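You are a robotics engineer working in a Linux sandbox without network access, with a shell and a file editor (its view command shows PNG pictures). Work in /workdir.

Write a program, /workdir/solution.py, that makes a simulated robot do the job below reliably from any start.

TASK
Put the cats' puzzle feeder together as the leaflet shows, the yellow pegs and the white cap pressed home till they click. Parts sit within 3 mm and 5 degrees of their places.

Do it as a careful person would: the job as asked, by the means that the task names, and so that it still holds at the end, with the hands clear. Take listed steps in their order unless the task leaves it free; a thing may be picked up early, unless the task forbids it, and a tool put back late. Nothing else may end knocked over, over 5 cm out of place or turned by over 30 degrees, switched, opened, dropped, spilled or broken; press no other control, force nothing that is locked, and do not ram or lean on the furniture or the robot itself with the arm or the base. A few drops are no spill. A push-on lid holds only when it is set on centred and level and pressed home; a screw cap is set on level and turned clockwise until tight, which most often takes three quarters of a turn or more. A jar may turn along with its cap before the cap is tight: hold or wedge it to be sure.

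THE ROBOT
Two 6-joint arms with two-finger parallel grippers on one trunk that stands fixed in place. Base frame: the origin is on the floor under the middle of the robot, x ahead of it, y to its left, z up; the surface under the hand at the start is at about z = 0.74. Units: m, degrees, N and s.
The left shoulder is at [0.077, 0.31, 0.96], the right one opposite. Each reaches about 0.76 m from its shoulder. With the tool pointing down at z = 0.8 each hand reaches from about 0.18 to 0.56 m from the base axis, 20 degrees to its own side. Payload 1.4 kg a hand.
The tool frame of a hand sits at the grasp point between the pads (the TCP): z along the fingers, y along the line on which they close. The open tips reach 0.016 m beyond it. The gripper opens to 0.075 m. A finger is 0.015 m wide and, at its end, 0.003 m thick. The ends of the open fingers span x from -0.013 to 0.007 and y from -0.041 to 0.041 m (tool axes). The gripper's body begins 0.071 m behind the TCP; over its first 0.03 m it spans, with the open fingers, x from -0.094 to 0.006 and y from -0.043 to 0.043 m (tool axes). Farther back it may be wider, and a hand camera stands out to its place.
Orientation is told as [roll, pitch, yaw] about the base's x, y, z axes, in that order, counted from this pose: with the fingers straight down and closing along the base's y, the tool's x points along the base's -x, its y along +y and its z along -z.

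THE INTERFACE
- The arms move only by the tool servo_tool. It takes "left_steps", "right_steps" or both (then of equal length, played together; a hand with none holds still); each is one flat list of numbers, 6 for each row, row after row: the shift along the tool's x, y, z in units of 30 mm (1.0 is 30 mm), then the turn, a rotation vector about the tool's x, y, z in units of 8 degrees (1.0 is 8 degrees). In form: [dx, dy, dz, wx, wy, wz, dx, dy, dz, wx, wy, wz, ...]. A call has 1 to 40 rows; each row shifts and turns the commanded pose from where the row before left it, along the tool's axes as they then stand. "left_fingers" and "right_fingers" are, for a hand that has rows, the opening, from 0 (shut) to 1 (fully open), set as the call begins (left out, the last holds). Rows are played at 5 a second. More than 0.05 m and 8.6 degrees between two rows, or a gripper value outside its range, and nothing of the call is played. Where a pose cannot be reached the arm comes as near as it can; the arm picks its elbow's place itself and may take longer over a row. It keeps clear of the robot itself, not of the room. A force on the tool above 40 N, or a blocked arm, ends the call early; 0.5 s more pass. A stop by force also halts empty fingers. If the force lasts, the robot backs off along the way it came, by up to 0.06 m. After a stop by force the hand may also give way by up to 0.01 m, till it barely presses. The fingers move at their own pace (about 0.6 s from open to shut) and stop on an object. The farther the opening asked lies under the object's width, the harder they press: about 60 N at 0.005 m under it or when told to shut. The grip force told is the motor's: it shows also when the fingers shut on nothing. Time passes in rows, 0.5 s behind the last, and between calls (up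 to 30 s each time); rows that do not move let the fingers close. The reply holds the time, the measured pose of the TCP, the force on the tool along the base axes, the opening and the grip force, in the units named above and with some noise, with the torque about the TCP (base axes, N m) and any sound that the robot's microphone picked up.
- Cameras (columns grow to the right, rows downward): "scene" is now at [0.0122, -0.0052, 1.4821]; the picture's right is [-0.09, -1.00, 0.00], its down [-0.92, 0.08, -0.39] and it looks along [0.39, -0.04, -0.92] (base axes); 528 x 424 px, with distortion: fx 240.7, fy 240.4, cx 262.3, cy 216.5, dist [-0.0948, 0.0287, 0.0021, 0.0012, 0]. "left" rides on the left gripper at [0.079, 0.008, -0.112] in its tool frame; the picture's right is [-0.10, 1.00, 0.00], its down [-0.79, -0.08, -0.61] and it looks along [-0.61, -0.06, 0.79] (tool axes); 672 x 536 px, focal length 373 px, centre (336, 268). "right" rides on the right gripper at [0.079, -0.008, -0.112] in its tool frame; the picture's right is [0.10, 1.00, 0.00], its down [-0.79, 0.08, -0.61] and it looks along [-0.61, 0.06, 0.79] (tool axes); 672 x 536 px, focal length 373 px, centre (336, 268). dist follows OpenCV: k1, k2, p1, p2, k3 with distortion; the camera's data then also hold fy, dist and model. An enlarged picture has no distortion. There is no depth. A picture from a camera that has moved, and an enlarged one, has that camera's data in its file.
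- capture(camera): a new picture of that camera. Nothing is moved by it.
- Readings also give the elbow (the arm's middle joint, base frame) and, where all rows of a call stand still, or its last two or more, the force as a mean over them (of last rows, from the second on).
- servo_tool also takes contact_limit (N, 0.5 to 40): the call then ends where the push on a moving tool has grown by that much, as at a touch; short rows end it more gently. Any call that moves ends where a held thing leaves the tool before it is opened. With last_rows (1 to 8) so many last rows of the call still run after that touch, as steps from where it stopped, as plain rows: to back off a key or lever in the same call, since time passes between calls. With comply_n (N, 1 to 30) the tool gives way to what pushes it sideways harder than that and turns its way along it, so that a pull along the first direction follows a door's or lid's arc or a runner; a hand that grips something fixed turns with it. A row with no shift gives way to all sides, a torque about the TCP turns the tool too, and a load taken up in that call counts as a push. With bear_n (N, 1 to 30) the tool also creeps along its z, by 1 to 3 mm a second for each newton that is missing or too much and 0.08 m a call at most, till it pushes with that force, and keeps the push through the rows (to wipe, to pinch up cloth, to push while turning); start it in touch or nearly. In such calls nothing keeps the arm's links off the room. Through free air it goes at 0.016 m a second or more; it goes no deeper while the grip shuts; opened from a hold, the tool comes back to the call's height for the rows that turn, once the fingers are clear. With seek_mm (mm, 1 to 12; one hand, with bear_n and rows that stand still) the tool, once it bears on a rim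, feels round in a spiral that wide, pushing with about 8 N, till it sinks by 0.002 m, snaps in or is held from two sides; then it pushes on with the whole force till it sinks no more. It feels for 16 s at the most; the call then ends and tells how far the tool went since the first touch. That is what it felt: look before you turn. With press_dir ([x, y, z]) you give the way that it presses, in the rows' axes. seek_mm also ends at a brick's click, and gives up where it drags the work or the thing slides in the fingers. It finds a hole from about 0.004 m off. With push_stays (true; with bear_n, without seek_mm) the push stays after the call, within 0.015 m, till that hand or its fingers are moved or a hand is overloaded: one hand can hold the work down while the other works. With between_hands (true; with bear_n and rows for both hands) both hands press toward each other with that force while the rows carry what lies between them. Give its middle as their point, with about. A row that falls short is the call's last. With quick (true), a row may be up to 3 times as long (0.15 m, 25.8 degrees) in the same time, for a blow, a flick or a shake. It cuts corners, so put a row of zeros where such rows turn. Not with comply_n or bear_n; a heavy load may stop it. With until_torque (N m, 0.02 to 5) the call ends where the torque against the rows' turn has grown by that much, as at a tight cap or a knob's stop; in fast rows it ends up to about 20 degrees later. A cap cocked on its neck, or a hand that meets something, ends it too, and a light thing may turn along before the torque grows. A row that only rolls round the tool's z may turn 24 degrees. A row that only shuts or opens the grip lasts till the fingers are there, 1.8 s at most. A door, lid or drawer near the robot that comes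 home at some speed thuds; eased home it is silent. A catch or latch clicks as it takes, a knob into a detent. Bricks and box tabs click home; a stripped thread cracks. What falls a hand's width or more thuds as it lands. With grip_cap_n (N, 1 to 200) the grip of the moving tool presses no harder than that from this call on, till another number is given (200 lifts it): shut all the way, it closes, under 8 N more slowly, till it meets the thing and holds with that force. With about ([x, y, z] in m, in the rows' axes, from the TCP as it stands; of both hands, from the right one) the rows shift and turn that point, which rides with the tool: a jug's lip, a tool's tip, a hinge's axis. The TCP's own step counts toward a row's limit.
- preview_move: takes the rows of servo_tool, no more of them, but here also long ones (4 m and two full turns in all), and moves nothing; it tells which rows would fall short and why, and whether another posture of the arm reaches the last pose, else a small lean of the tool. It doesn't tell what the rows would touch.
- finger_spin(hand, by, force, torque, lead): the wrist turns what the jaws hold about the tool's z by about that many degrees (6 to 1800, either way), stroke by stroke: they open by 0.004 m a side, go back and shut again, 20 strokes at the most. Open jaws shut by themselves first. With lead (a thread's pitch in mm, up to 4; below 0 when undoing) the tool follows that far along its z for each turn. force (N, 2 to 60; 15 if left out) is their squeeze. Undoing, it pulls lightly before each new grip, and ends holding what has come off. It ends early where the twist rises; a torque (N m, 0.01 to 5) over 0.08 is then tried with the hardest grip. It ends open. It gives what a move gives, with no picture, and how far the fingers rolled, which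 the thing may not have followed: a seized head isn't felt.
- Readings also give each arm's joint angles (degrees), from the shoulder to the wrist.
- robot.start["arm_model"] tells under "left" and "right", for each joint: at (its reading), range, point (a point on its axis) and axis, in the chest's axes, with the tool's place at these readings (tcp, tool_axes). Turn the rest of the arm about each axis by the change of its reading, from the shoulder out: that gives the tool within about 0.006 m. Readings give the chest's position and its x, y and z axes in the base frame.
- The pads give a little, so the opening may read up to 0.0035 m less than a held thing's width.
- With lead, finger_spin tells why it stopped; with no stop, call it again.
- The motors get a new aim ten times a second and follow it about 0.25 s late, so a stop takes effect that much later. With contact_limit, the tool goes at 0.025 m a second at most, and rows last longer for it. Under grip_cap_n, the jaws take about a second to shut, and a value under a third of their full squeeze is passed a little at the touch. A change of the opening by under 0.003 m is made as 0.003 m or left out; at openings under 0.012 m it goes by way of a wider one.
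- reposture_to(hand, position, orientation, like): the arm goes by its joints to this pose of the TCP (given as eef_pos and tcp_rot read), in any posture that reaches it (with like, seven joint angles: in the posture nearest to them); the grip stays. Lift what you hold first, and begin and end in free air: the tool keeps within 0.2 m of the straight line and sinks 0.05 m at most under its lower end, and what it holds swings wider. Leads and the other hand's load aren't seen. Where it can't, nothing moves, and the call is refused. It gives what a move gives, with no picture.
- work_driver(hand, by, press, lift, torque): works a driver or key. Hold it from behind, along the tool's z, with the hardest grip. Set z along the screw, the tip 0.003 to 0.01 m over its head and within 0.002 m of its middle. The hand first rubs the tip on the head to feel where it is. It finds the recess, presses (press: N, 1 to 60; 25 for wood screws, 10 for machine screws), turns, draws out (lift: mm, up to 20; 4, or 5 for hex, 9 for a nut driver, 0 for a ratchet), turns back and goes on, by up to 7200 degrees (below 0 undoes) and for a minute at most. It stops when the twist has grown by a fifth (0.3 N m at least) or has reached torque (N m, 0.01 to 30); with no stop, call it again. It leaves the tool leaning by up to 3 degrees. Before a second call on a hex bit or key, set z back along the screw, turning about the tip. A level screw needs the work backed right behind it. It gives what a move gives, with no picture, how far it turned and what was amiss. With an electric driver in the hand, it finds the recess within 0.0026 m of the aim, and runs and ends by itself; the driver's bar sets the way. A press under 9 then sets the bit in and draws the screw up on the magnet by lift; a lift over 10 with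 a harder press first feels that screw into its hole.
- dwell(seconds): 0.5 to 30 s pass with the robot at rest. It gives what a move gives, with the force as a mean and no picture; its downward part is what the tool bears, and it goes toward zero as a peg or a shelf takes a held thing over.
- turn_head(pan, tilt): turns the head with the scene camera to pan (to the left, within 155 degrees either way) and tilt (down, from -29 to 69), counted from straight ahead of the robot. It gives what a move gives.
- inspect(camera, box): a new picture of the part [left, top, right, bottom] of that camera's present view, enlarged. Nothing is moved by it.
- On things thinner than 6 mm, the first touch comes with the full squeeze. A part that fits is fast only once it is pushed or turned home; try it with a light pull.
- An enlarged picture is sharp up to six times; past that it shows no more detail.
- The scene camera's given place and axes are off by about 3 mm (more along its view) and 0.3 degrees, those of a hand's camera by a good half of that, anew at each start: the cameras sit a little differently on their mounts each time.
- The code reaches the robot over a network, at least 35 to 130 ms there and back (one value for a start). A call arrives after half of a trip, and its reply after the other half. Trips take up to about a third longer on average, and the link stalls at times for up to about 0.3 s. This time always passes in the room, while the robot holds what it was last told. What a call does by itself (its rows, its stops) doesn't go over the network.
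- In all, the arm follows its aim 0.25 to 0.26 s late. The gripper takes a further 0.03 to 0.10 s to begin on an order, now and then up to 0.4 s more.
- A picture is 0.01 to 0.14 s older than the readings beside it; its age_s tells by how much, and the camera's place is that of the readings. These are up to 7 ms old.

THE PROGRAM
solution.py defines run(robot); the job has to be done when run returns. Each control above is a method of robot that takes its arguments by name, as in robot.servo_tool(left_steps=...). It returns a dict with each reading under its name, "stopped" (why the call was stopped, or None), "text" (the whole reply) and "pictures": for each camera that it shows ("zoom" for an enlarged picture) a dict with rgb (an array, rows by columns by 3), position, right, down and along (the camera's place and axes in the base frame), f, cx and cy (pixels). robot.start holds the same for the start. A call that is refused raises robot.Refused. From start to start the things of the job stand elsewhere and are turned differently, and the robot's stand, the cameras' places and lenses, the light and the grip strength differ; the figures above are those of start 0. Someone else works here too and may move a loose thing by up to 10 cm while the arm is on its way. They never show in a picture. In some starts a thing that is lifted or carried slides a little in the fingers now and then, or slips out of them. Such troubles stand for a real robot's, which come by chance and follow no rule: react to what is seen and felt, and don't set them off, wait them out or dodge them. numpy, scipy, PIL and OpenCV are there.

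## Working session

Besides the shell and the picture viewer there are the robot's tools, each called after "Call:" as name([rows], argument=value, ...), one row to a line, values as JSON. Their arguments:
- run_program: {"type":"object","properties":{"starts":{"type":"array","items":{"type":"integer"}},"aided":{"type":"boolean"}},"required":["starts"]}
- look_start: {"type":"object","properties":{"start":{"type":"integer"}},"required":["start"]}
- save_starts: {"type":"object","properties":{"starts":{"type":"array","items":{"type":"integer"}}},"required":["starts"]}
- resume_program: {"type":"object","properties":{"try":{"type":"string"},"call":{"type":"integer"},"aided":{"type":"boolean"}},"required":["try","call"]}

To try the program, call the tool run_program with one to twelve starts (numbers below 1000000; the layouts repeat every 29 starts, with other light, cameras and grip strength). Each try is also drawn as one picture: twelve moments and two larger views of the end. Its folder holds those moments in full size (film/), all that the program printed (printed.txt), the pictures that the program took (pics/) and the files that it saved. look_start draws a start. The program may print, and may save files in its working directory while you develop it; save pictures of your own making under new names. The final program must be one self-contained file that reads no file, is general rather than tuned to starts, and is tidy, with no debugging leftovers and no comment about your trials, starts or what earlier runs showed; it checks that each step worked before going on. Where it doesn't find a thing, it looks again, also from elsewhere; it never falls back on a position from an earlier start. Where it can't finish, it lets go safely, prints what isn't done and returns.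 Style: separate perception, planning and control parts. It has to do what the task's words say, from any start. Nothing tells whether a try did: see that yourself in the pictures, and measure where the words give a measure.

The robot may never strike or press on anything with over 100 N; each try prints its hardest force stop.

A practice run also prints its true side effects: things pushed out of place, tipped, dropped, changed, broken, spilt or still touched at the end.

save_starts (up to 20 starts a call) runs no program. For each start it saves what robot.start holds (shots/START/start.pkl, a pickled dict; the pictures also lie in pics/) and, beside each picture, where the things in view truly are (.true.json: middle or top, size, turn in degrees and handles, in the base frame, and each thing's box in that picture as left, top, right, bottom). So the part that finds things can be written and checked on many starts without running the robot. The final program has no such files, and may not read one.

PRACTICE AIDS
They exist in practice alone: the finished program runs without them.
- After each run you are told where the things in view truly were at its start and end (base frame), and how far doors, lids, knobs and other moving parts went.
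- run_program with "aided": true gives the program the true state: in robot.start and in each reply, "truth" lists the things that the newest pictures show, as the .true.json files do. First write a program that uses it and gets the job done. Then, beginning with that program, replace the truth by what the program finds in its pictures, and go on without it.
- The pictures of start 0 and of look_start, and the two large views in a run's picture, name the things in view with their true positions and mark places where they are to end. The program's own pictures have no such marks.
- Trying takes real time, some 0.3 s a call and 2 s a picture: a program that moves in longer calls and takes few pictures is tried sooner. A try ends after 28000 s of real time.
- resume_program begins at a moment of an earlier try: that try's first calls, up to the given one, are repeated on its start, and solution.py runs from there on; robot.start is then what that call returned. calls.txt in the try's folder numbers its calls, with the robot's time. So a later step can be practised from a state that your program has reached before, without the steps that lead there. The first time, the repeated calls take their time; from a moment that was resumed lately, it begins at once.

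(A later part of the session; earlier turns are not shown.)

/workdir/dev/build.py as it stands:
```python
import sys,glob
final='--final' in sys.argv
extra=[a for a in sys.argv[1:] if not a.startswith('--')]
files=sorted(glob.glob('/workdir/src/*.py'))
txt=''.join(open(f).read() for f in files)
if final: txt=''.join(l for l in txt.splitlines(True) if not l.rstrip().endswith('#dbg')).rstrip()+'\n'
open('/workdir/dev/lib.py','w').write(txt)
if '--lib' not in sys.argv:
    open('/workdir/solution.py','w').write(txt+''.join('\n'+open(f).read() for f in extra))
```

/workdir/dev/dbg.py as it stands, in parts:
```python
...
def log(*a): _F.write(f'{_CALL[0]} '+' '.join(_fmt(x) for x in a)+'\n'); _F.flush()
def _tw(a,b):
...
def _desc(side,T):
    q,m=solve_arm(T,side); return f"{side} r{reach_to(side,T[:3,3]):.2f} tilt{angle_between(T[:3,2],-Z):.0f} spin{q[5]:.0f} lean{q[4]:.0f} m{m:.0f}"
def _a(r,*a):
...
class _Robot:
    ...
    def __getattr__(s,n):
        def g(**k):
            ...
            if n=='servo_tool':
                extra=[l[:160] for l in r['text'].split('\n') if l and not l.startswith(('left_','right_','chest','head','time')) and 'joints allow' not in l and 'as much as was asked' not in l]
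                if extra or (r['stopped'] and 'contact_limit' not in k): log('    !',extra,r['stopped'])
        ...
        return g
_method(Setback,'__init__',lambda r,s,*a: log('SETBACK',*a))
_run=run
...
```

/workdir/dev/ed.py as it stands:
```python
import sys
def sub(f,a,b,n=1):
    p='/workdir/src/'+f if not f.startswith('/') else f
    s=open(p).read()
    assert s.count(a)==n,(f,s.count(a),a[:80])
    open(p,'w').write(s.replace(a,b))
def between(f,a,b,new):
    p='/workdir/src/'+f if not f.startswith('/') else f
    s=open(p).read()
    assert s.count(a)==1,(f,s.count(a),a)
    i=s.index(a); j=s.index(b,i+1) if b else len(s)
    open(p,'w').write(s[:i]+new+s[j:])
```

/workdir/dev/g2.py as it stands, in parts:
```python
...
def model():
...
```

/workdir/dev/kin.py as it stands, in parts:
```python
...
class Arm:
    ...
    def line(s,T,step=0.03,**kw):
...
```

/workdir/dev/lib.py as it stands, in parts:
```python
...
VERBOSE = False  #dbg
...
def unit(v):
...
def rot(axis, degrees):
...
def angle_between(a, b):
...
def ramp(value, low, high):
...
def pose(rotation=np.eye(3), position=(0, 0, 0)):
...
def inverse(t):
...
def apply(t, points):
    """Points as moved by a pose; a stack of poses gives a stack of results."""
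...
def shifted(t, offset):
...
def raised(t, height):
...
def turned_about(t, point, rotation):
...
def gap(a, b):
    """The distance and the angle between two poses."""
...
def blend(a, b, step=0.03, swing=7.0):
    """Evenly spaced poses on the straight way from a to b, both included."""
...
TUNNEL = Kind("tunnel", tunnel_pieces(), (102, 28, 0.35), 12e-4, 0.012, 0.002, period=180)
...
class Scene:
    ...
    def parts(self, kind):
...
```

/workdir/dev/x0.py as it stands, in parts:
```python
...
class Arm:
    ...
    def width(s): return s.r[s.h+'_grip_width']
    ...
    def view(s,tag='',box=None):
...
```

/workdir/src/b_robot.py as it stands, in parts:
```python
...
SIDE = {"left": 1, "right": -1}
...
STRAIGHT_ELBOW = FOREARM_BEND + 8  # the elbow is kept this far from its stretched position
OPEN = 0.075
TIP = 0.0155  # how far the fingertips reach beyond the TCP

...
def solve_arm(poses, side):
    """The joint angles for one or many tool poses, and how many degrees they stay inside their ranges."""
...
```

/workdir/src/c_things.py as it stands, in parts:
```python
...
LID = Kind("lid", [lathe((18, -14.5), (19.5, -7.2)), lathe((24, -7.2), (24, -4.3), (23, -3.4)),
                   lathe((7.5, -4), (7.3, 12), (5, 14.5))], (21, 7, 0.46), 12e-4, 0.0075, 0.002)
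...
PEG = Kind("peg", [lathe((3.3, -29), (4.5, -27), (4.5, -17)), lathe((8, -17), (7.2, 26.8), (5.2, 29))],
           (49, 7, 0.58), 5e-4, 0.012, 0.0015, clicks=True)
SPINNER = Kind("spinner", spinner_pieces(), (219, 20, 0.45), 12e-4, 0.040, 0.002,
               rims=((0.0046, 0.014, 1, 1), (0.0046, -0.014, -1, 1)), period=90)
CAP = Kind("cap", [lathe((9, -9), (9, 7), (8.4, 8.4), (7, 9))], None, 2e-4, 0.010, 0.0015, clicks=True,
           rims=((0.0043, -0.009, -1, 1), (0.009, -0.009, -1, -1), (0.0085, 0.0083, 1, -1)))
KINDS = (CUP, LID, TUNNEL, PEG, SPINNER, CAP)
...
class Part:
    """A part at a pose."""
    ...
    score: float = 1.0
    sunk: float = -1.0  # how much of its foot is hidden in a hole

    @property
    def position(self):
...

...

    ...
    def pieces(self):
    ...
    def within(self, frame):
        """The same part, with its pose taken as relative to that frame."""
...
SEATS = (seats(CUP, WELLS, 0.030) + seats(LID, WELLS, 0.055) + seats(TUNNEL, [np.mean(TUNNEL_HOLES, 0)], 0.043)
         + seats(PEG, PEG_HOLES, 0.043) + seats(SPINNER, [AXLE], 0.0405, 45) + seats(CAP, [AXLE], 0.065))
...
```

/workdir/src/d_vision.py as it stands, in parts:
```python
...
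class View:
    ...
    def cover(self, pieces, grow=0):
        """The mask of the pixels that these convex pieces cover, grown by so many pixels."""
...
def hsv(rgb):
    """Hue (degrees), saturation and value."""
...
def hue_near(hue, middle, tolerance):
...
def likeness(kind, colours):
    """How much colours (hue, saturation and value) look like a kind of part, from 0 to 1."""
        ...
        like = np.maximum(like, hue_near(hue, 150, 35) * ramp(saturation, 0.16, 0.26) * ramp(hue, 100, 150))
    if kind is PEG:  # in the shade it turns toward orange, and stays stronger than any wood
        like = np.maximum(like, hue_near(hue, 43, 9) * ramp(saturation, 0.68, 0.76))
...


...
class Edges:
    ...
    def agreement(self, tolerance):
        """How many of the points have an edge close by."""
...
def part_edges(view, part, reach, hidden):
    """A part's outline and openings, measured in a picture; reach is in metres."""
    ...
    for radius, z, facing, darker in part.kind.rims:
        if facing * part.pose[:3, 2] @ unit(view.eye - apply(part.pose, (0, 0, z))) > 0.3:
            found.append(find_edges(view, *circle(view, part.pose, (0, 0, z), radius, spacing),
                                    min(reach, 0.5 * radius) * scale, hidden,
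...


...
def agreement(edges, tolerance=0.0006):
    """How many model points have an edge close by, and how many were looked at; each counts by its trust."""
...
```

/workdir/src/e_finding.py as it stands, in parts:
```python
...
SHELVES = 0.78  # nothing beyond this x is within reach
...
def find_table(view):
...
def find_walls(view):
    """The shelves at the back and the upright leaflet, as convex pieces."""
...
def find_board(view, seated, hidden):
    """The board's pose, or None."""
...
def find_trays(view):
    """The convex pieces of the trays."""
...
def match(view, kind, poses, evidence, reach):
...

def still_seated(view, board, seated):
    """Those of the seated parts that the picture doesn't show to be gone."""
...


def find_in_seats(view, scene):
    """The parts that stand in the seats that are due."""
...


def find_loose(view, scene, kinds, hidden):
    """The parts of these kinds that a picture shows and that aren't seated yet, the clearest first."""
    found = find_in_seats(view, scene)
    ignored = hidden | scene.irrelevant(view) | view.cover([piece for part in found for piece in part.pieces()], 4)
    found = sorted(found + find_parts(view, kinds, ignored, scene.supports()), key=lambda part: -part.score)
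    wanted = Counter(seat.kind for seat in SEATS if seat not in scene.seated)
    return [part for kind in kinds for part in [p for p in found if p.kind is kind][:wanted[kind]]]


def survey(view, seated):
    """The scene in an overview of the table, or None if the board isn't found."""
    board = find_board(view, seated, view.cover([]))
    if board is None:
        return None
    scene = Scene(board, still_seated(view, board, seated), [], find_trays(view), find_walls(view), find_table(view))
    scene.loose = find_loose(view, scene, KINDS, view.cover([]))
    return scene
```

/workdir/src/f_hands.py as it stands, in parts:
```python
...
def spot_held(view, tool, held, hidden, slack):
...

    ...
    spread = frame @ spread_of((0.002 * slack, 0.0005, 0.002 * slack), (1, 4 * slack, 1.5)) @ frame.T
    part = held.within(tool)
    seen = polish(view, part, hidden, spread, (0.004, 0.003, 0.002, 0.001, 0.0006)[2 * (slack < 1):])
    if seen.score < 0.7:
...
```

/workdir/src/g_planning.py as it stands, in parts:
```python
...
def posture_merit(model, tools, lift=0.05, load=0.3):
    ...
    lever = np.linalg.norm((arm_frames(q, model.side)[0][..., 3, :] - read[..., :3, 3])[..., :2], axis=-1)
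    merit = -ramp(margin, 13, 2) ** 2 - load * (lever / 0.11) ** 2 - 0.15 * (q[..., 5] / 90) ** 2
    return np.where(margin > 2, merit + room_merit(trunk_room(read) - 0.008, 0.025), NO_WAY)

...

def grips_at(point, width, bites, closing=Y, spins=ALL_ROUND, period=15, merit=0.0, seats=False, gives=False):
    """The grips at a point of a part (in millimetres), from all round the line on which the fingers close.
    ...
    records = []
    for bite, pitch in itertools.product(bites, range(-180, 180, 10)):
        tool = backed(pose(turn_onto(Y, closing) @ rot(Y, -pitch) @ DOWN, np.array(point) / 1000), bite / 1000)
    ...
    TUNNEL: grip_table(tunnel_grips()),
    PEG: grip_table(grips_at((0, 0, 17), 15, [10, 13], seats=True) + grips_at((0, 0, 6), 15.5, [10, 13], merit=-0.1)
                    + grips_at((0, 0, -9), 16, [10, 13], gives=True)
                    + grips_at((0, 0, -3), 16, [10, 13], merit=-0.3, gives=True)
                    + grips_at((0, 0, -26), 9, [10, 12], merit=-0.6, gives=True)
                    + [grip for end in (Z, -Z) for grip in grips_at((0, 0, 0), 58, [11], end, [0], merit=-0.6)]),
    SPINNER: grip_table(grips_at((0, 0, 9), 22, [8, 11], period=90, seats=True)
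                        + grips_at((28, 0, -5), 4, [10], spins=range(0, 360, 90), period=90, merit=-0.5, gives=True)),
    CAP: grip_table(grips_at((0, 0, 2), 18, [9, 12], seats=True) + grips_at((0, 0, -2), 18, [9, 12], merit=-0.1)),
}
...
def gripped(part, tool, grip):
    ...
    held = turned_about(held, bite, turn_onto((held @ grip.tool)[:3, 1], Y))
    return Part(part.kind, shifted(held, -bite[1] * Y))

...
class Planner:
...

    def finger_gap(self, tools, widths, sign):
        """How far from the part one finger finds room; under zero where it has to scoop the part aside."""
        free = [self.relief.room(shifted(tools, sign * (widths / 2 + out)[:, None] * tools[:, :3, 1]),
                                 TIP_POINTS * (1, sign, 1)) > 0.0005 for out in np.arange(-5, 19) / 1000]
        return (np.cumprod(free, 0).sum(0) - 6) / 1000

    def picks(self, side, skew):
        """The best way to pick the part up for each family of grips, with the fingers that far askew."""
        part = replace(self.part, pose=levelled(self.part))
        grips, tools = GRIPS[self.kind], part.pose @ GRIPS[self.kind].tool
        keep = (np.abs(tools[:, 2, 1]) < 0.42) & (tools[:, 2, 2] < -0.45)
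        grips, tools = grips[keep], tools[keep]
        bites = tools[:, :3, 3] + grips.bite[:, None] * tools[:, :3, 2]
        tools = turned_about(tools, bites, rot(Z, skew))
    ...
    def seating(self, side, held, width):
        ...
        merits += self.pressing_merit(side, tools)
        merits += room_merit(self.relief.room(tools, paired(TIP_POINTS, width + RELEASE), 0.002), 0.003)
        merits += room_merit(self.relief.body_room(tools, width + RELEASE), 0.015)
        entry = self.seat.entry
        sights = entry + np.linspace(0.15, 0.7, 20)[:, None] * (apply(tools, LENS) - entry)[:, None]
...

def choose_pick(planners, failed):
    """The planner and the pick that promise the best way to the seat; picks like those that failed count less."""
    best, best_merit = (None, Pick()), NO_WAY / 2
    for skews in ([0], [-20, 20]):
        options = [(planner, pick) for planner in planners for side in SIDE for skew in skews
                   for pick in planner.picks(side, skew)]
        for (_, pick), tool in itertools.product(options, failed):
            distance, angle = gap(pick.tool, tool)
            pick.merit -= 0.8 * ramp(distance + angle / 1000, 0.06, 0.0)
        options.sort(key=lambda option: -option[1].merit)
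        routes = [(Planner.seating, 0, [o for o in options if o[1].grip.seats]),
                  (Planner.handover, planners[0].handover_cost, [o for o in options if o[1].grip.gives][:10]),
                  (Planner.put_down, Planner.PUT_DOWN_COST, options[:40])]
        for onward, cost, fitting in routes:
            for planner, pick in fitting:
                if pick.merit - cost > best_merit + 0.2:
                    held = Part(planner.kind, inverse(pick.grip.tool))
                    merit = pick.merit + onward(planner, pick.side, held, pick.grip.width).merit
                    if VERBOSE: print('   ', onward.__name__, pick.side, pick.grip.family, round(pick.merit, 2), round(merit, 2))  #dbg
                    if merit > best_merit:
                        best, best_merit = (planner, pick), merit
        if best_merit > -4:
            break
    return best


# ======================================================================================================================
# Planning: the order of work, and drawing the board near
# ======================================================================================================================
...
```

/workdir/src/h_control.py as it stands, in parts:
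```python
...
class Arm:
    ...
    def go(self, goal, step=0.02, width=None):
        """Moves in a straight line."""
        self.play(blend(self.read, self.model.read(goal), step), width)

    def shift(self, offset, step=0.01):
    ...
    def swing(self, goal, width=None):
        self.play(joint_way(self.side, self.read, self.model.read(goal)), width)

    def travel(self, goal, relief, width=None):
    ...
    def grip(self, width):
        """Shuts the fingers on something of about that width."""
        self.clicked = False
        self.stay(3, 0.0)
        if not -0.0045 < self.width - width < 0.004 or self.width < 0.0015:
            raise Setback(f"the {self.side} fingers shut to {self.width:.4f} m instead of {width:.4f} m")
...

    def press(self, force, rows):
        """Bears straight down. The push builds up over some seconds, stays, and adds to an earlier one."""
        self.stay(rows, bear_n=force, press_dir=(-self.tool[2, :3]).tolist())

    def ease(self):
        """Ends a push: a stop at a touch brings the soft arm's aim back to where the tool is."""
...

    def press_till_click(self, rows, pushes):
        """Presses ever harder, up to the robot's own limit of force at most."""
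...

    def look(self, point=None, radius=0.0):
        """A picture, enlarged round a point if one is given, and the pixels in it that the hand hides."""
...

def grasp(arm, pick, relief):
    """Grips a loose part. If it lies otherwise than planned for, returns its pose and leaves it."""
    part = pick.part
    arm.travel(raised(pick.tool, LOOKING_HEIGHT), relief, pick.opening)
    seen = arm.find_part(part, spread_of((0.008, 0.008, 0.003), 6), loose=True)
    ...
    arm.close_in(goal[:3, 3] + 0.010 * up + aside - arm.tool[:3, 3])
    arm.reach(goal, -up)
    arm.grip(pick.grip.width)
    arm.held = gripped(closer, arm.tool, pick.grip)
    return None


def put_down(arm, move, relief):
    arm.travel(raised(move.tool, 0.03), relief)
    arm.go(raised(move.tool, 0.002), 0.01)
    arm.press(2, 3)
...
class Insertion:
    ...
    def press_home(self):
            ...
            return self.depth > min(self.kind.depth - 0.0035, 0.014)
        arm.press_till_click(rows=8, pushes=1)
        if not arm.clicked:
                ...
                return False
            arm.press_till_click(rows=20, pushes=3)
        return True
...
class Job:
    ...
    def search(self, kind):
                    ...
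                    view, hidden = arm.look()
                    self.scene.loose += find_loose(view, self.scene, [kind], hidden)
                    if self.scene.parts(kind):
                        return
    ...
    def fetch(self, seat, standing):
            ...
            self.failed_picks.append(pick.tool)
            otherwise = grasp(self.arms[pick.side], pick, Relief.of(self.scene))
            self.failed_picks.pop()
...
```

```bash
cd /workdir; cat > dev/e1.py <<'E'
from ed import *
# --- colours
sub('d_vision.py','''    if kind is PEG:  # in the shade''','''    if kind is LID:  # in yellow light it takes the rack's hue, and stays stronger
        like = np.maximum(like, hue_near(hue, 27, 6) * ramp(saturation, 0.62, 0.70))
    if kind is PEG:  # in the shade''')
# --- held cap
sub('c_things.py','''    sunk: float = -1.0  # how much of its foot is hidden in a hole
''','''    sunk: float = -1.0  # how much of its foot is hidden in a hole
    shaded: bool = False  # between the fingers, none of its faces is bright
''')
sub('d_vision.py','''        if facing * part.pose[:3, 2] @ unit(view.eye - apply(part.pose, (0, 0, z))) > 0.3:
''','''        in_sight = facing * part.pose[:3, 2] @ unit(view.eye - apply(part.pose, (0, 0, z))) > 0.3
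        if in_sight and (darker > 0 or not part.shaded):
''')
sub('g_planning.py',"return Part(part.kind, shifted(held, -bite[1] * Y))","return Part(part.kind, shifted(held, -bite[1] * Y), shaded=True)")
between('f_hands.py','''    part = held.within(tool)
    seen = polish''',None,'''    part, reaches = held.within(tool), (0.004, 0.003, 0.002, 0.001, 0.0006)

    def support(candidate):
        return agreement(part_edges(view, candidate, 0.0006, hidden))[0]
    seen = polish(view, part, hidden, spread, reaches[2 * (slack < 1 or held.kind is CAP):])
    if seen.score < 0.7:
        swung = [turned_about(part.pose, apply(tool, 0.008 * Z), rot(tool[:3, 1], a)) for a in range(-40, 41, 10)]
        evidence = colour_evidence(held.kind, likeness(held.kind, hsv(view.rgb)), hidden)
        for start in [part.pose] + [start for _, start in match(view, held.kind, swung, evidence, 0.015)[:4]]:
            slid = shifted(start, -tool[:3, 1] * ((start - part.pose)[:3, 3] @ tool[:3, 1]))
            other = polish(view, replace(part, pose=slid), hidden, spread, reaches)
            if other.score > seen.score + 0.1 and support(other) > support(seen):
                seen = other
    return seen.within(inverse(tool))


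''')
sub('g_planning.py',"grips_at((0, 0, 2), 18, [9, 12], seats=True) + grips_at((0, 0, -2), 18, [9, 12], merit=-0.1)","grips_at((0, 0, 4), 18, [11, 13], seats=True) + grips_at((0, 0, 0), 18, [9, 12], merit=-0.1)\n                    + grips_at((0, 0, -3), 18, [9, 12], merit=-0.1)")
sub('g_planning.py','''        merits += room_merit(self.relief.room(tools, paired(TIP_POINTS, width + RELEASE), 0.002), 0.003)
        merits += room_merit(self.relief.body_room(tools, width + RELEASE), 0.015)
        entry''','''        tips = np.vstack([paired(TIP_POINTS, width), paired(TIP_POINTS, width + RELEASE)])
        merits += room_merit(self.relief.room(tools, tips, 0.002) - 0.002 * self.kind.clicks, 0.003)
        merits += room_merit(self.relief.body_room(tools, width + RELEASE), 0.015)
        entry''')
# --- pressing
between('h_control.py','    def press(self, force, rows):','    def ease(self)','''    def press(self, force, rows):
        """Bears straight down. The push builds up over some seconds, and stays."""
        self.stay(rows, bear_n=force, press_dir=(-self.tool[2, :3]).tolist())

''')
between('h_control.py','    def press_till_click(self','    def look(self','''    def press_till_click(self, rows, shoves):
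        """Bears down, and then shoves ever harder, up to the robot's own limit of force at most."""
        with suppress(Stopped):
            self.press(30, rows)
            for _ in range(shoves):
                if not self.clicked:
                    self.play(raised(self.read, -0.0075 * np.arange(3)))
        self.ease()

''')
sub('h_control.py',"arm.press_till_click(rows=8, pushes=1)","arm.press_till_click(rows=8, shoves=0)")
sub('h_control.py',"arm.press_till_click(rows=20, pushes=3)","arm.press_till_click(rows=20, shoves=3)")
# --- stretched arm
sub('b_robot.py',"OPEN = 0.075\n","STEADY_ELBOW = 38  # when it is straighter than this, the arm swings for a while after a move\nOPEN = 0.075\n")
sub('h_control.py','''        """Moves in a straight line."""
        self.play(blend(self.read, self.model.read(goal), step), width)
''','''        """Moves in a straight line; slowly, and with a pause at the end, where the arm is nearly stretched."""
        read = self.model.read(goal)
        if solve_arm(read, self.side)[0][2] > STEADY_ELBOW:
            return self.play(blend(self.read, read, step), width)
        return self.play(np.concatenate([blend(self.read, read, min(step, 0.006)), [read] * 5]), width)
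''')
sub('h_control.py','''        self.play(joint_way(self.side, self.read, self.model.read(goal)), width)
''','''        way = joint_way(self.side, self.read, self.model.read(goal))
        pause = 8 * int(solve_arm(way[-1], self.side)[0][2] < STEADY_ELBOW)
        self.play(np.concatenate([way, way[-1:].repeat(pause, 0)]), width)
''')
sub('g_planning.py','''    merit = -ramp(margin, 13, 2) ** 2 - load * (lever / 0.11) ** 2 - 0.15 * (q[..., 5] / 90) ** 2
''','''    merit = (-ramp(margin, 13, 2) ** 2 - 0.6 * ramp(q[..., 2], STEADY_ELBOW + 10, STEADY_ELBOW - 12) ** 2
             - load * (lever / 0.11) ** 2 - 0.15 * (q[..., 5] / 90) ** 2)
''')
sub('h_control.py','''        """Shuts the fingers on something of about that width."""
        self.clicked = False
        self.stay(3, 0.0)
        if not -0.0045 < self.width - width < 0.004 or self.width < 0.0015:''','''        """Shuts the fingers on something of about that width; a thin wall that is curved holds them farther apart."""
        self.clicked = False
        self.stay(3, 0.0)
        if not max(width - 0.0045, 0.0015) < self.width < max(width + 0.004, 0.012):''')
# --- seated parts / false finds
between('e_finding.py','def still_seated(','def find_in_seats','''def still_seated(view, board, seated, loose):
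    """The seated parts, less those that aren't seen in their seats while one too many of their kind lies about."""
    surplus = Counter(part.kind for part in loose if part.score > 0.75)
    surplus.subtract(seat.kind for seat in SEATS if seat not in seated)
    colours, present, nearer = hsv(view.rgb), [], view.cover([])
    for seat in sorted(seated, key=lambda s: np.linalg.norm(s.within(board).position - view.eye)):
        shown = view.cover(seat.within(board).pieces()) & ~nearer
        capped = any(np.allclose(other.position[:2], seat.position[:2]) for other in present)
        if capped or surplus[seat.kind] <= 0 or likeness(seat.kind, colours[:, shown]).sum() >= 0.3 * shown.sum():
            present.append(seat)
            nearer |= shown
    return [seat for seat in seated if seat in present]


''')
between('e_finding.py','def find_loose(',None,'''def find_loose(view, scene, kinds, hidden):
    """The parts of these kinds that a picture shows and that aren't seated yet, the clearest first."""
    found = find_in_seats(view, scene)
    ignored = hidden | scene.irrelevant(view) | view.cover([piece for part in found for piece in part.pieces()], 4)
    found += [part for part in find_parts(view, kinds, ignored, scene.supports()) if part.position[0] < SHELVES - 0.015]
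    return sorted(found, key=lambda part: -part.score)


def survey(view, seated):
    """The scene in an overview of the table, or None if the board isn't found."""
    board = find_board(view, seated, view.cover([]))
    if board is None:
        return None
    scene = Scene(board, seated, [], find_trays(view), find_walls(view), find_table(view))
    found = find_loose(view, scene, KINDS, view.cover([]))
    scene.seated = still_seated(view, board, seated, found)
    wanted = Counter(seat.kind for seat in SEATS if seat not in scene.seated)
    scene.loose = [part for kind in KINDS for part in [p for p in found if p.kind is kind][:wanted[kind]]]
    return scene


''')
sub('h_control.py','''                    self.scene.loose += find_loose(view, self.scene, [kind], hidden)
''','''                    self.scene.loose += [p for p in find_loose(view, self.scene, [kind], hidden) if p.score > 0.72]
''')
# --- picks: finer pitches, risk
sub('g_planning.py','''    for bite, pitch in itertools.product(bites, range(-180, 180, 10)):''','''    for bite, pitch in itertools.product(bites, range(-180, 180, step)):''')
sub('g_planning.py',"period=15, merit=0.0, seats=False, gives=False):","period=15, step=10, merit=0.0, seats=False, gives=False):")
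between('g_planning.py',"    PEG: grip_table(","    SPINNER: grip_table",'''    PEG: grip_table(grips_at((0, 0, 17), 15, [10, 13], seats=True)
                    + grips_at((0, 0, 6), 15.5, [10, 13], step=5, merit=-0.1)
                    + grips_at((0, 0, -9), 16, [10, 13], step=5, gives=True)
                    + grips_at((0, 0, -3), 16, [10, 13], merit=-0.15, gives=True)
                    + grips_at((0, 0, -25), 9, [10, 12], merit=-1.2, gives=True)
                    + [grip for end in (Z, -Z) for grip in grips_at((0, 0, 0), 58, [11], end, [0], step=5, merit=-0.5)]),
''')
sub('g_planning.py',"np.abs(tools[:, 2, 1]) < 0.42","np.abs(tools[:, 2, 1]) < 0.55")
between('g_planning.py',"def choose_pick(","\n\n# =====",'''def choose_pick(planners, failed):
    """The planner and the pick that promise the best way to the seat; picks like those that failed count less.

    A pick's merit counts twice, since one that fails may push the part out of reach.
    """
    best, best_merit = (None, Pick()), NO_WAY / 2
    for skews in ([0], [-18, 18], [-35, 35]):
        options = [(planner, pick) for planner in planners for side in SIDE for skew in skews
                   for pick in planner.picks(side, skew)]
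        for (_, pick), tool in itertools.product(options, failed):
            distance, angle = gap(pick.tool, tool)
            pick.merit -= 0.8 * ramp(distance + angle / 1000, 0.06, 0.0)
        options.sort(key=lambda option: -option[1].merit)
        routes = [(Planner.seating, 0, [o for o in options if o[1].grip.seats]),
                  (Planner.handover, planners[0].handover_cost, [o for o in options if o[1].grip.gives][:10]),
                  (Planner.put_down, Planner.PUT_DOWN_COST, options[:40])]
        for onward, cost, fitting in routes:
            for planner, pick in fitting:
                if 2 * pick.merit - cost > best_merit + 0.2:
                    held = Part(planner.kind, inverse(pick.grip.tool))
                    merit = 2 * pick.merit + onward(planner, pick.side, held, pick.grip.width).merit
                    if VERBOSE: print('   ', onward.__name__, pick.side, pick.grip.family, round(pick.merit, 2), round(merit, 2))  #dbg
                    if merit > best_merit:
                        best, best_merit = (planner, pick), merit
        if best_merit > -3 - max(skews) / 6:
            break
    return best
''')
sub('/workdir/dev/dbg.py',"lambda r,s,*a: log('SETBACK',*a))","lambda r,s,*a: 'as much as was asked' in str(a) or log('SETBACK',*a))")
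sub('/workdir/dev/dbg.py',"and 'as much as was asked' not in l]","and 'as much as was asked' not in l and 'stops so far' not in l]")
sub('/workdir/dev/dbg.py',"lean{q[4]:.0f} m{m:.0f}","lean{q[4]:.0f} m{m:.0f} el{q[2]:.0f}")
E
cd dev; python3 e1.py && python3 build.py --lib && python3 b1.py | tail -36
```

```text
r0.62 ang83 gap2 -2.1 r tilt30 spin78 lean-6 m14 el49 roll30 skew0 z -9 w16+9 scoop-4 0.7s
r0.62 ang72 gap6 -2.1 r tilt30 spin71 lean-7 m12 el47 roll30 skew0 z -9 w16+9 scoop-4 0.7s
r0.63 ang72 gap16 -2.1 r tilt32 spin-70 lean1 m12 el46 roll30 skew0 z -9 w16+9 scoop5 1.1s
r0.63 ang63 gap16 -1.5 r tilt44 spin-44 lean-34 m7 el35 roll0 skew18 z -9 w16+14 scoop0 0.7s
r0.63 ang10 gap4 -0.4 r tilt34 spin-9 lean-6 m11 el43 roll0 skew0 z -9 w16+14 scoop0 0.7s
r0.63 ang90 gap20 -2.0 r tilt31 spin-87 lean-4 m15 el51 roll30 skew0 z -9 w16+9 scoop4 1.3s
r0.63 ang46 gap16 -0.9 r tilt49 spin43 lean38 m11 el44 roll0 skew0 z -9 w16+14 scoop0 0.5s
r0.63 ang60 gap16 -1.1 r tilt40 spin28 lean20 m10 el41 roll1 skew0 z 0 w58+14 scoop0 1.5s
r0.63 ang25 gap10 -0.2 r tilt39 spin-23 lean-18 m12 el46 roll0 skew0 z -9 w16+14 scoop0 0.2s
r0.64 ang19 gap10 -0.2 r tilt39 spin17 lean13 m14 el50 roll0 skew0 z -9 w16+14 scoop0 0.4s
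r0.64 ang26 gap6 -0.9 r tilt41 spin23 lean18 m10 el42 roll0 skew0 z -3 w16+12 scoop0 2.3s
r0.64 ang19 gap10 -0.5 r tilt39 spin17 lean13 m14 el50 roll0 skew0 z -9 w16+9 scoop0 0.2s
r0.64 ang61 gap16 -2.2 r tilt35 spin64 lean2 m13 el49 roll30 skew0 z -9 w16+9 scoop-6 0.7s
r0.64 ang86 gap28 -2.1 r tilt30 spin93 lean5 m11 el44 roll30 skew0 z -9 w16+9 scoop-4 1.3s
r0.64 ang70 gap26 -2.1 r tilt30 spin105 lean10 m13 el49 roll30 skew0 z -9 w16+9 scoop-4 0.6s
r0.64 ang81 gap32 -2.0 r tilt30 spin94 lean3 m12 el45 roll30 skew0 z -9 w16+9 scoop-4 1.0s
r0.64 ang55 gap14 -2.2 r tilt39 spin57 lean4 m13 el48 roll30 skew0 z -9 w16+9 scoop-6 1.6s
r0.64 ang83 gap36 -2.2 r tilt33 spin-85 lean-11 m10 el42 roll30 skew0 z -9 w16+9 scoop5 1.2s
r0.64 ang70 gap28 -1.3 r tilt40 spin18 lean13 m9 el40 roll1 skew0 z 0 w58+14 scoop0 1.4s
r0.64 ang78 gap4 -2.1 r tilt30 spin97 lean5 m12 el45 roll30 skew0 z -9 w16+9 scoop-4 0.8s
r0.65 ang8 gap10 -1.7 r tilt39 spin-7 lean-6 m18 el59 roll0 skew0 z -25 w9+14 scoop0 0.4s
r0.65 ang84 gap24 -2.3 r tilt31 spin93 lean8 m8 el39 roll30 skew0 z -9 w16+9 scoop-4 0.6s
r0.65 ang14 gap16 -1.7 r tilt43 spin-19 lean3 m20 el61 roll15 skew0 z 17 w15+9 scoop6 0.9s
r0.65 ang74 gap32 -2.1 r tilt30 spin-99 lean-2 m11 el44 roll30 skew0 z -9 w16+9 scoop4 0.5s
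r0.65 ang79 gap8 -2.2 r tilt30 spin-96 lean-2 m9 el41 roll30 skew0 z 17 w15+9 scoop4 1.3s
r0.67 ang54 gap4 -2.6 r tilt41 spin60 lean8 m9 el40 roll30 skew0 z -9 w16+8 scoop-7 0.8s
r0.67 ang49 gap6 -2.6 r tilt44 spin56 lean9 m13 el48 roll30 skew0 z -9 w16+7 scoop-8 0.5s
r0.67 ang54 gap6 -3.0 r tilt44 spin-60 lean-13 m12 el45 roll30 skew0 z -9 w16+7 scoop8 0.5s
r0.67 ang81 gap22 -3.3 r tilt45 spin-7 lean-8 m7 el35 roll1 skew18 z 0 w58+9 scoop-2 2.0s
r0.67 ang59 gap6 -3.1 r tilt42 spin-64 lean-14 m10 el41 roll30 skew0 z 17 w15+7 scoop8 1.9s
r0.68 ang89 gap18 -6.6 r tilt48 spin61 lean19 m10 el41 roll30 skew30 z -9 w16+7 scoop-8 0.6s
r0.68 ang70 gap10 -4.7 r tilt48 spin-59 lean-17 m11 el43 roll30 skew16 z -9 w16+7 scoop8 0.4s
r0.68 ang65 gap16 -4.7 r tilt46 spin53 lean9 m9 el40 roll30 skew16 z 6 w16+7 scoop-8 1.1s
r0.68 ang8 gap8 -1.6 r tilt49 spin-8 lean-9 m13 el47 roll0 skew18 z -9 w16+14 scoop0 0.4s
r0.69 ang51 gap14 -3.1 r tilt49 spin-57 lean-17 m9 el41 roll30 skew0 z 6 w16+6 scoop8 1.1s
no pick 0 of 45 median -2.04
```

```bash
cd /workdir; cat > dev/e2.py <<'E'
from ed import *
between('g_planning.py',"    def finger_gap(","    def picks(",'''    def finger_gap(self, tools, widths, sign):
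        """How far from the part one finger finds room; under zero where it has to scoop the part aside.

        A finger that would open downward slides along what the part lies on instead.
        """
        outward, up = sign * tools[:, :3, 1], way_in(tools)
        sliding = outward - np.minimum(outward[:, 2:], 0) / up[:, 2:] * up
        shut = shifted(tools, widths[:, None] / 2 * outward)
        free = [self.relief.room(shifted(shut, out * sliding), TIP_POINTS * (1, sign, 1)) > 0.0003
                for out in np.arange(-5, 19) / 1000]
        return (np.cumprod(free, 0).sum(0) - 6) / 1000

''')
sub('h_control.py','''    arm.reach(goal, -up)
    arm.grip(pick.grip.width)
    arm.held = gripped(closer, arm.tool, pick.grip)
''','''    arm.reach(goal, -up)
    grounded = relief.room(pick.tool, paired(TIP_POINTS, pick.opening)) < 0
    if grounded:  # the hand has to follow its lower finger down as that closes
        arm.press(5, 4)
    arm.grip(pick.grip.width)
    arm.held = gripped(closer, arm.tool, pick.grip)
    if grounded:
        arm.ease()
''')
sub('h_control.py',"def grasp(arm, pick, relief):\n    \"\"\"Grips a loose part. If it lies otherwise than planned for, returns its pose and leaves it.\"\"\"\n    part = pick.part\n    arm.travel(raised(pick.tool, LOOKING_HEIGHT), relief, pick.opening)",
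"def grasp(arm, pick, scene):\n    \"\"\"Grips a loose part. If it lies otherwise than planned for, returns its pose and leaves it.\"\"\"\n    part = pick.part\n    arm.travel(raised(pick.tool, LOOKING_HEIGHT), Relief.of(scene), pick.opening)")
sub('h_control.py',"grounded = relief.room(pick.tool,","grounded = Relief(scene.supports(), []).room(pick.tool,")
sub('h_control.py',"grasp(self.arms[pick.side], pick, Relief.of(self.scene))","grasp(self.arms[pick.side], pick, self.scene)")
E
cd dev; python3 e2.py && python3 build.py --lib && python3 b1.py | tail -36 | awk 'NR%2==0'
cat > bench.py <<'E'

def _class(p):
    roll=np.degrees(np.arcsin(abs(p.tool[2,1]))); sk=angle_between(p.tool[:3,1],(p.part.pose@p.grip.tool)[:3,1])
    return ('end' if p.grip.width>.05 else 'tail' if p.grip.width<.01 else 'roll' if roll>22 else 'across')+('S' if sk>25 else 's' if sk>8 else '')
def _bench(robot):
    job=Job(robot); job.prepare(); arm=job.arms['right']
    def attempt(pick,back=True):
        tag=f"{_class(pick)} {pick.merit:.1f} {_desc('right',pick.tool)} w{pick.grip.width*1000:.0f}+{(pick.opening-pick.grip.width)*1000:.0f} sc{pick.scoop*1000:.0f}"
        log('TRY',tag)
        try:
            o=grasp(arm,pick,job.scene)
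            if o is not None: raise Setback('otherwise')
            at=arm.tool; b=arm.held.pose; arm.rise(.045); arm.check_held(1.5)
            log('RESULT ok',tag,'held',_tw(b,arm.held.pose),arm.held.score)
            if back:
                arm.go(raised(at,.004),.01); arm.press(2,3); arm.ease(); arm.let_go(); arm.rise(.05,way_in(arm.tool))
            return True
        except Setback as e:
            log('RESULT FAIL',tag,e); arm.held=None; arm.let_go(); arm.rise(.05,way_in(arm.tool))
    tun=job.scene.parts(TUNNEL)
    if tun and reach_to('right',tun[0].position)>.5:
        pl=Planner(job.scene,tun[0],SEATS[6],job.models); pick=max([p for s in (0,-18,18) for p in pl.picks('right',s)],key=by_merit,default=None)
        if pick and attempt(replace(pick,part=pick.part),False):
            job.scene.loose.remove(tun[0]); mv=pl.put_down('right',arm.held,arm.width) or pl.put_down('right',arm.held,arm.width,True); put_down(arm,mv,pl.relief)
        job.park('right'); job.look_round()
    far=[p.position for p in job.scene.parts(PEG) if reach_to('right',p.position)>.57]
    for pos in far:
        done=set()
        for k in range(4):
            part=min(job.scene.parts(PEG),key=lambda p:np.linalg.norm(p.position-pos)); log('PEG',part.position,'moved',part.position-pos); pos=part.position
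            pl=Planner(job.scene,part,SEATS[7],job.models); best={}
            for p in sorted([p for s in (0,-18,18,-35,35) for p in pl.picks('right',s)],key=by_merit): best[_class(p)]=p
            c=[p for n,p in best.items() if n not in done and p.merit>-3.5 and 'tail' not in n]
            if not c: break
            pick=max(c,key=lambda p:p.merit+1.0*('roll' in _class(p))+.8*('end' in _class(p))); done.add(_class(pick)); attempt(pick)
            job.park('right'); job.look_round()
_run=_bench
E
python3 build.py dbg.py bench.py
```

```text
r0.62 ang72 gap6 -2.5 r tilt31 spin-105 lean-14 m13 el58 roll30 skew0 z -9 w16+9 scoop4 1.7s
r0.63 ang63 gap16 -0.9 r tilt41 spin-67 lean-31 m11 el44 roll15 skew0 z -9 w16+14 scoop0 0.3s
r0.63 ang90 gap20 -1.6 r tilt30 spin88 lean3 m17 el55 roll30 skew0 z -9 w16+14 scoop0 0.9s
r0.63 ang60 gap16 -0.8 r tilt43 spin-61 lean-30 m10 el42 roll15 skew0 z -9 w16+14 scoop0 1.4s
r0.64 ang19 gap10 -0.2 r tilt39 spin17 lean13 m14 el50 roll0 skew0 z -9 w16+14 scoop0 0.6s
r0.64 ang19 gap10 -0.5 r tilt39 spin17 lean13 m14 el50 roll0 skew0 z -9 w16+9 scoop0 0.2s
r0.64 ang86 gap28 -1.4 r tilt32 spin-83 lean-7 m13 el49 roll30 skew0 z -9 w16+14 scoop0 0.8s
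r0.64 ang81 gap32 -1.3 r tilt31 spin-81 lean-3 m13 el47 roll30 skew0 z -9 w16+14 scoop0 0.4s
r0.64 ang83 gap36 -1.3 r tilt31 spin-83 lean-5 m13 el47 roll30 skew0 z -9 w16+14 scoop0 0.4s
r0.64 ang78 gap4 -1.3 r tilt31 spin-78 lean-2 m12 el45 roll30 skew0 z -9 w16+14 scoop0 0.4s
r0.65 ang84 gap24 -1.6 r tilt31 spin-84 lean-5 m11 el43 roll30 skew0 z -9 w16+14 scoop0 0.5s
r0.65 ang74 gap32 -1.6 r tilt31 spin74 lean-0 m8 el38 roll30 skew0 z -9 w16+14 scoop0 0.4s
r0.67 ang54 gap4 -2.3 r tilt41 spin39 lean13 m7 el35 roll15 skew17 z -9 w16+14 scoop0 0.5s
r0.67 ang54 gap6 -3.9 r tilt41 spin-60 lean-9 m12 el45 roll30 skew0 z -25 w9+7 scoop8 0.6s
r0.67 ang59 gap6 -3.3 r tilt43 spin-27 lean-4 m5 el31 roll15 skew34 z -3 w16+14 scoop0 0.6s
r0.68 ang70 gap10 NO PICK 0.3s
r0.68 ang8 gap8 -1.5 r tilt49 spin-8 lean-9 m12 el45 roll0 skew18 z -9 w16+14 scoop0 0.5s
no pick 4 of 45 median -1.45
```

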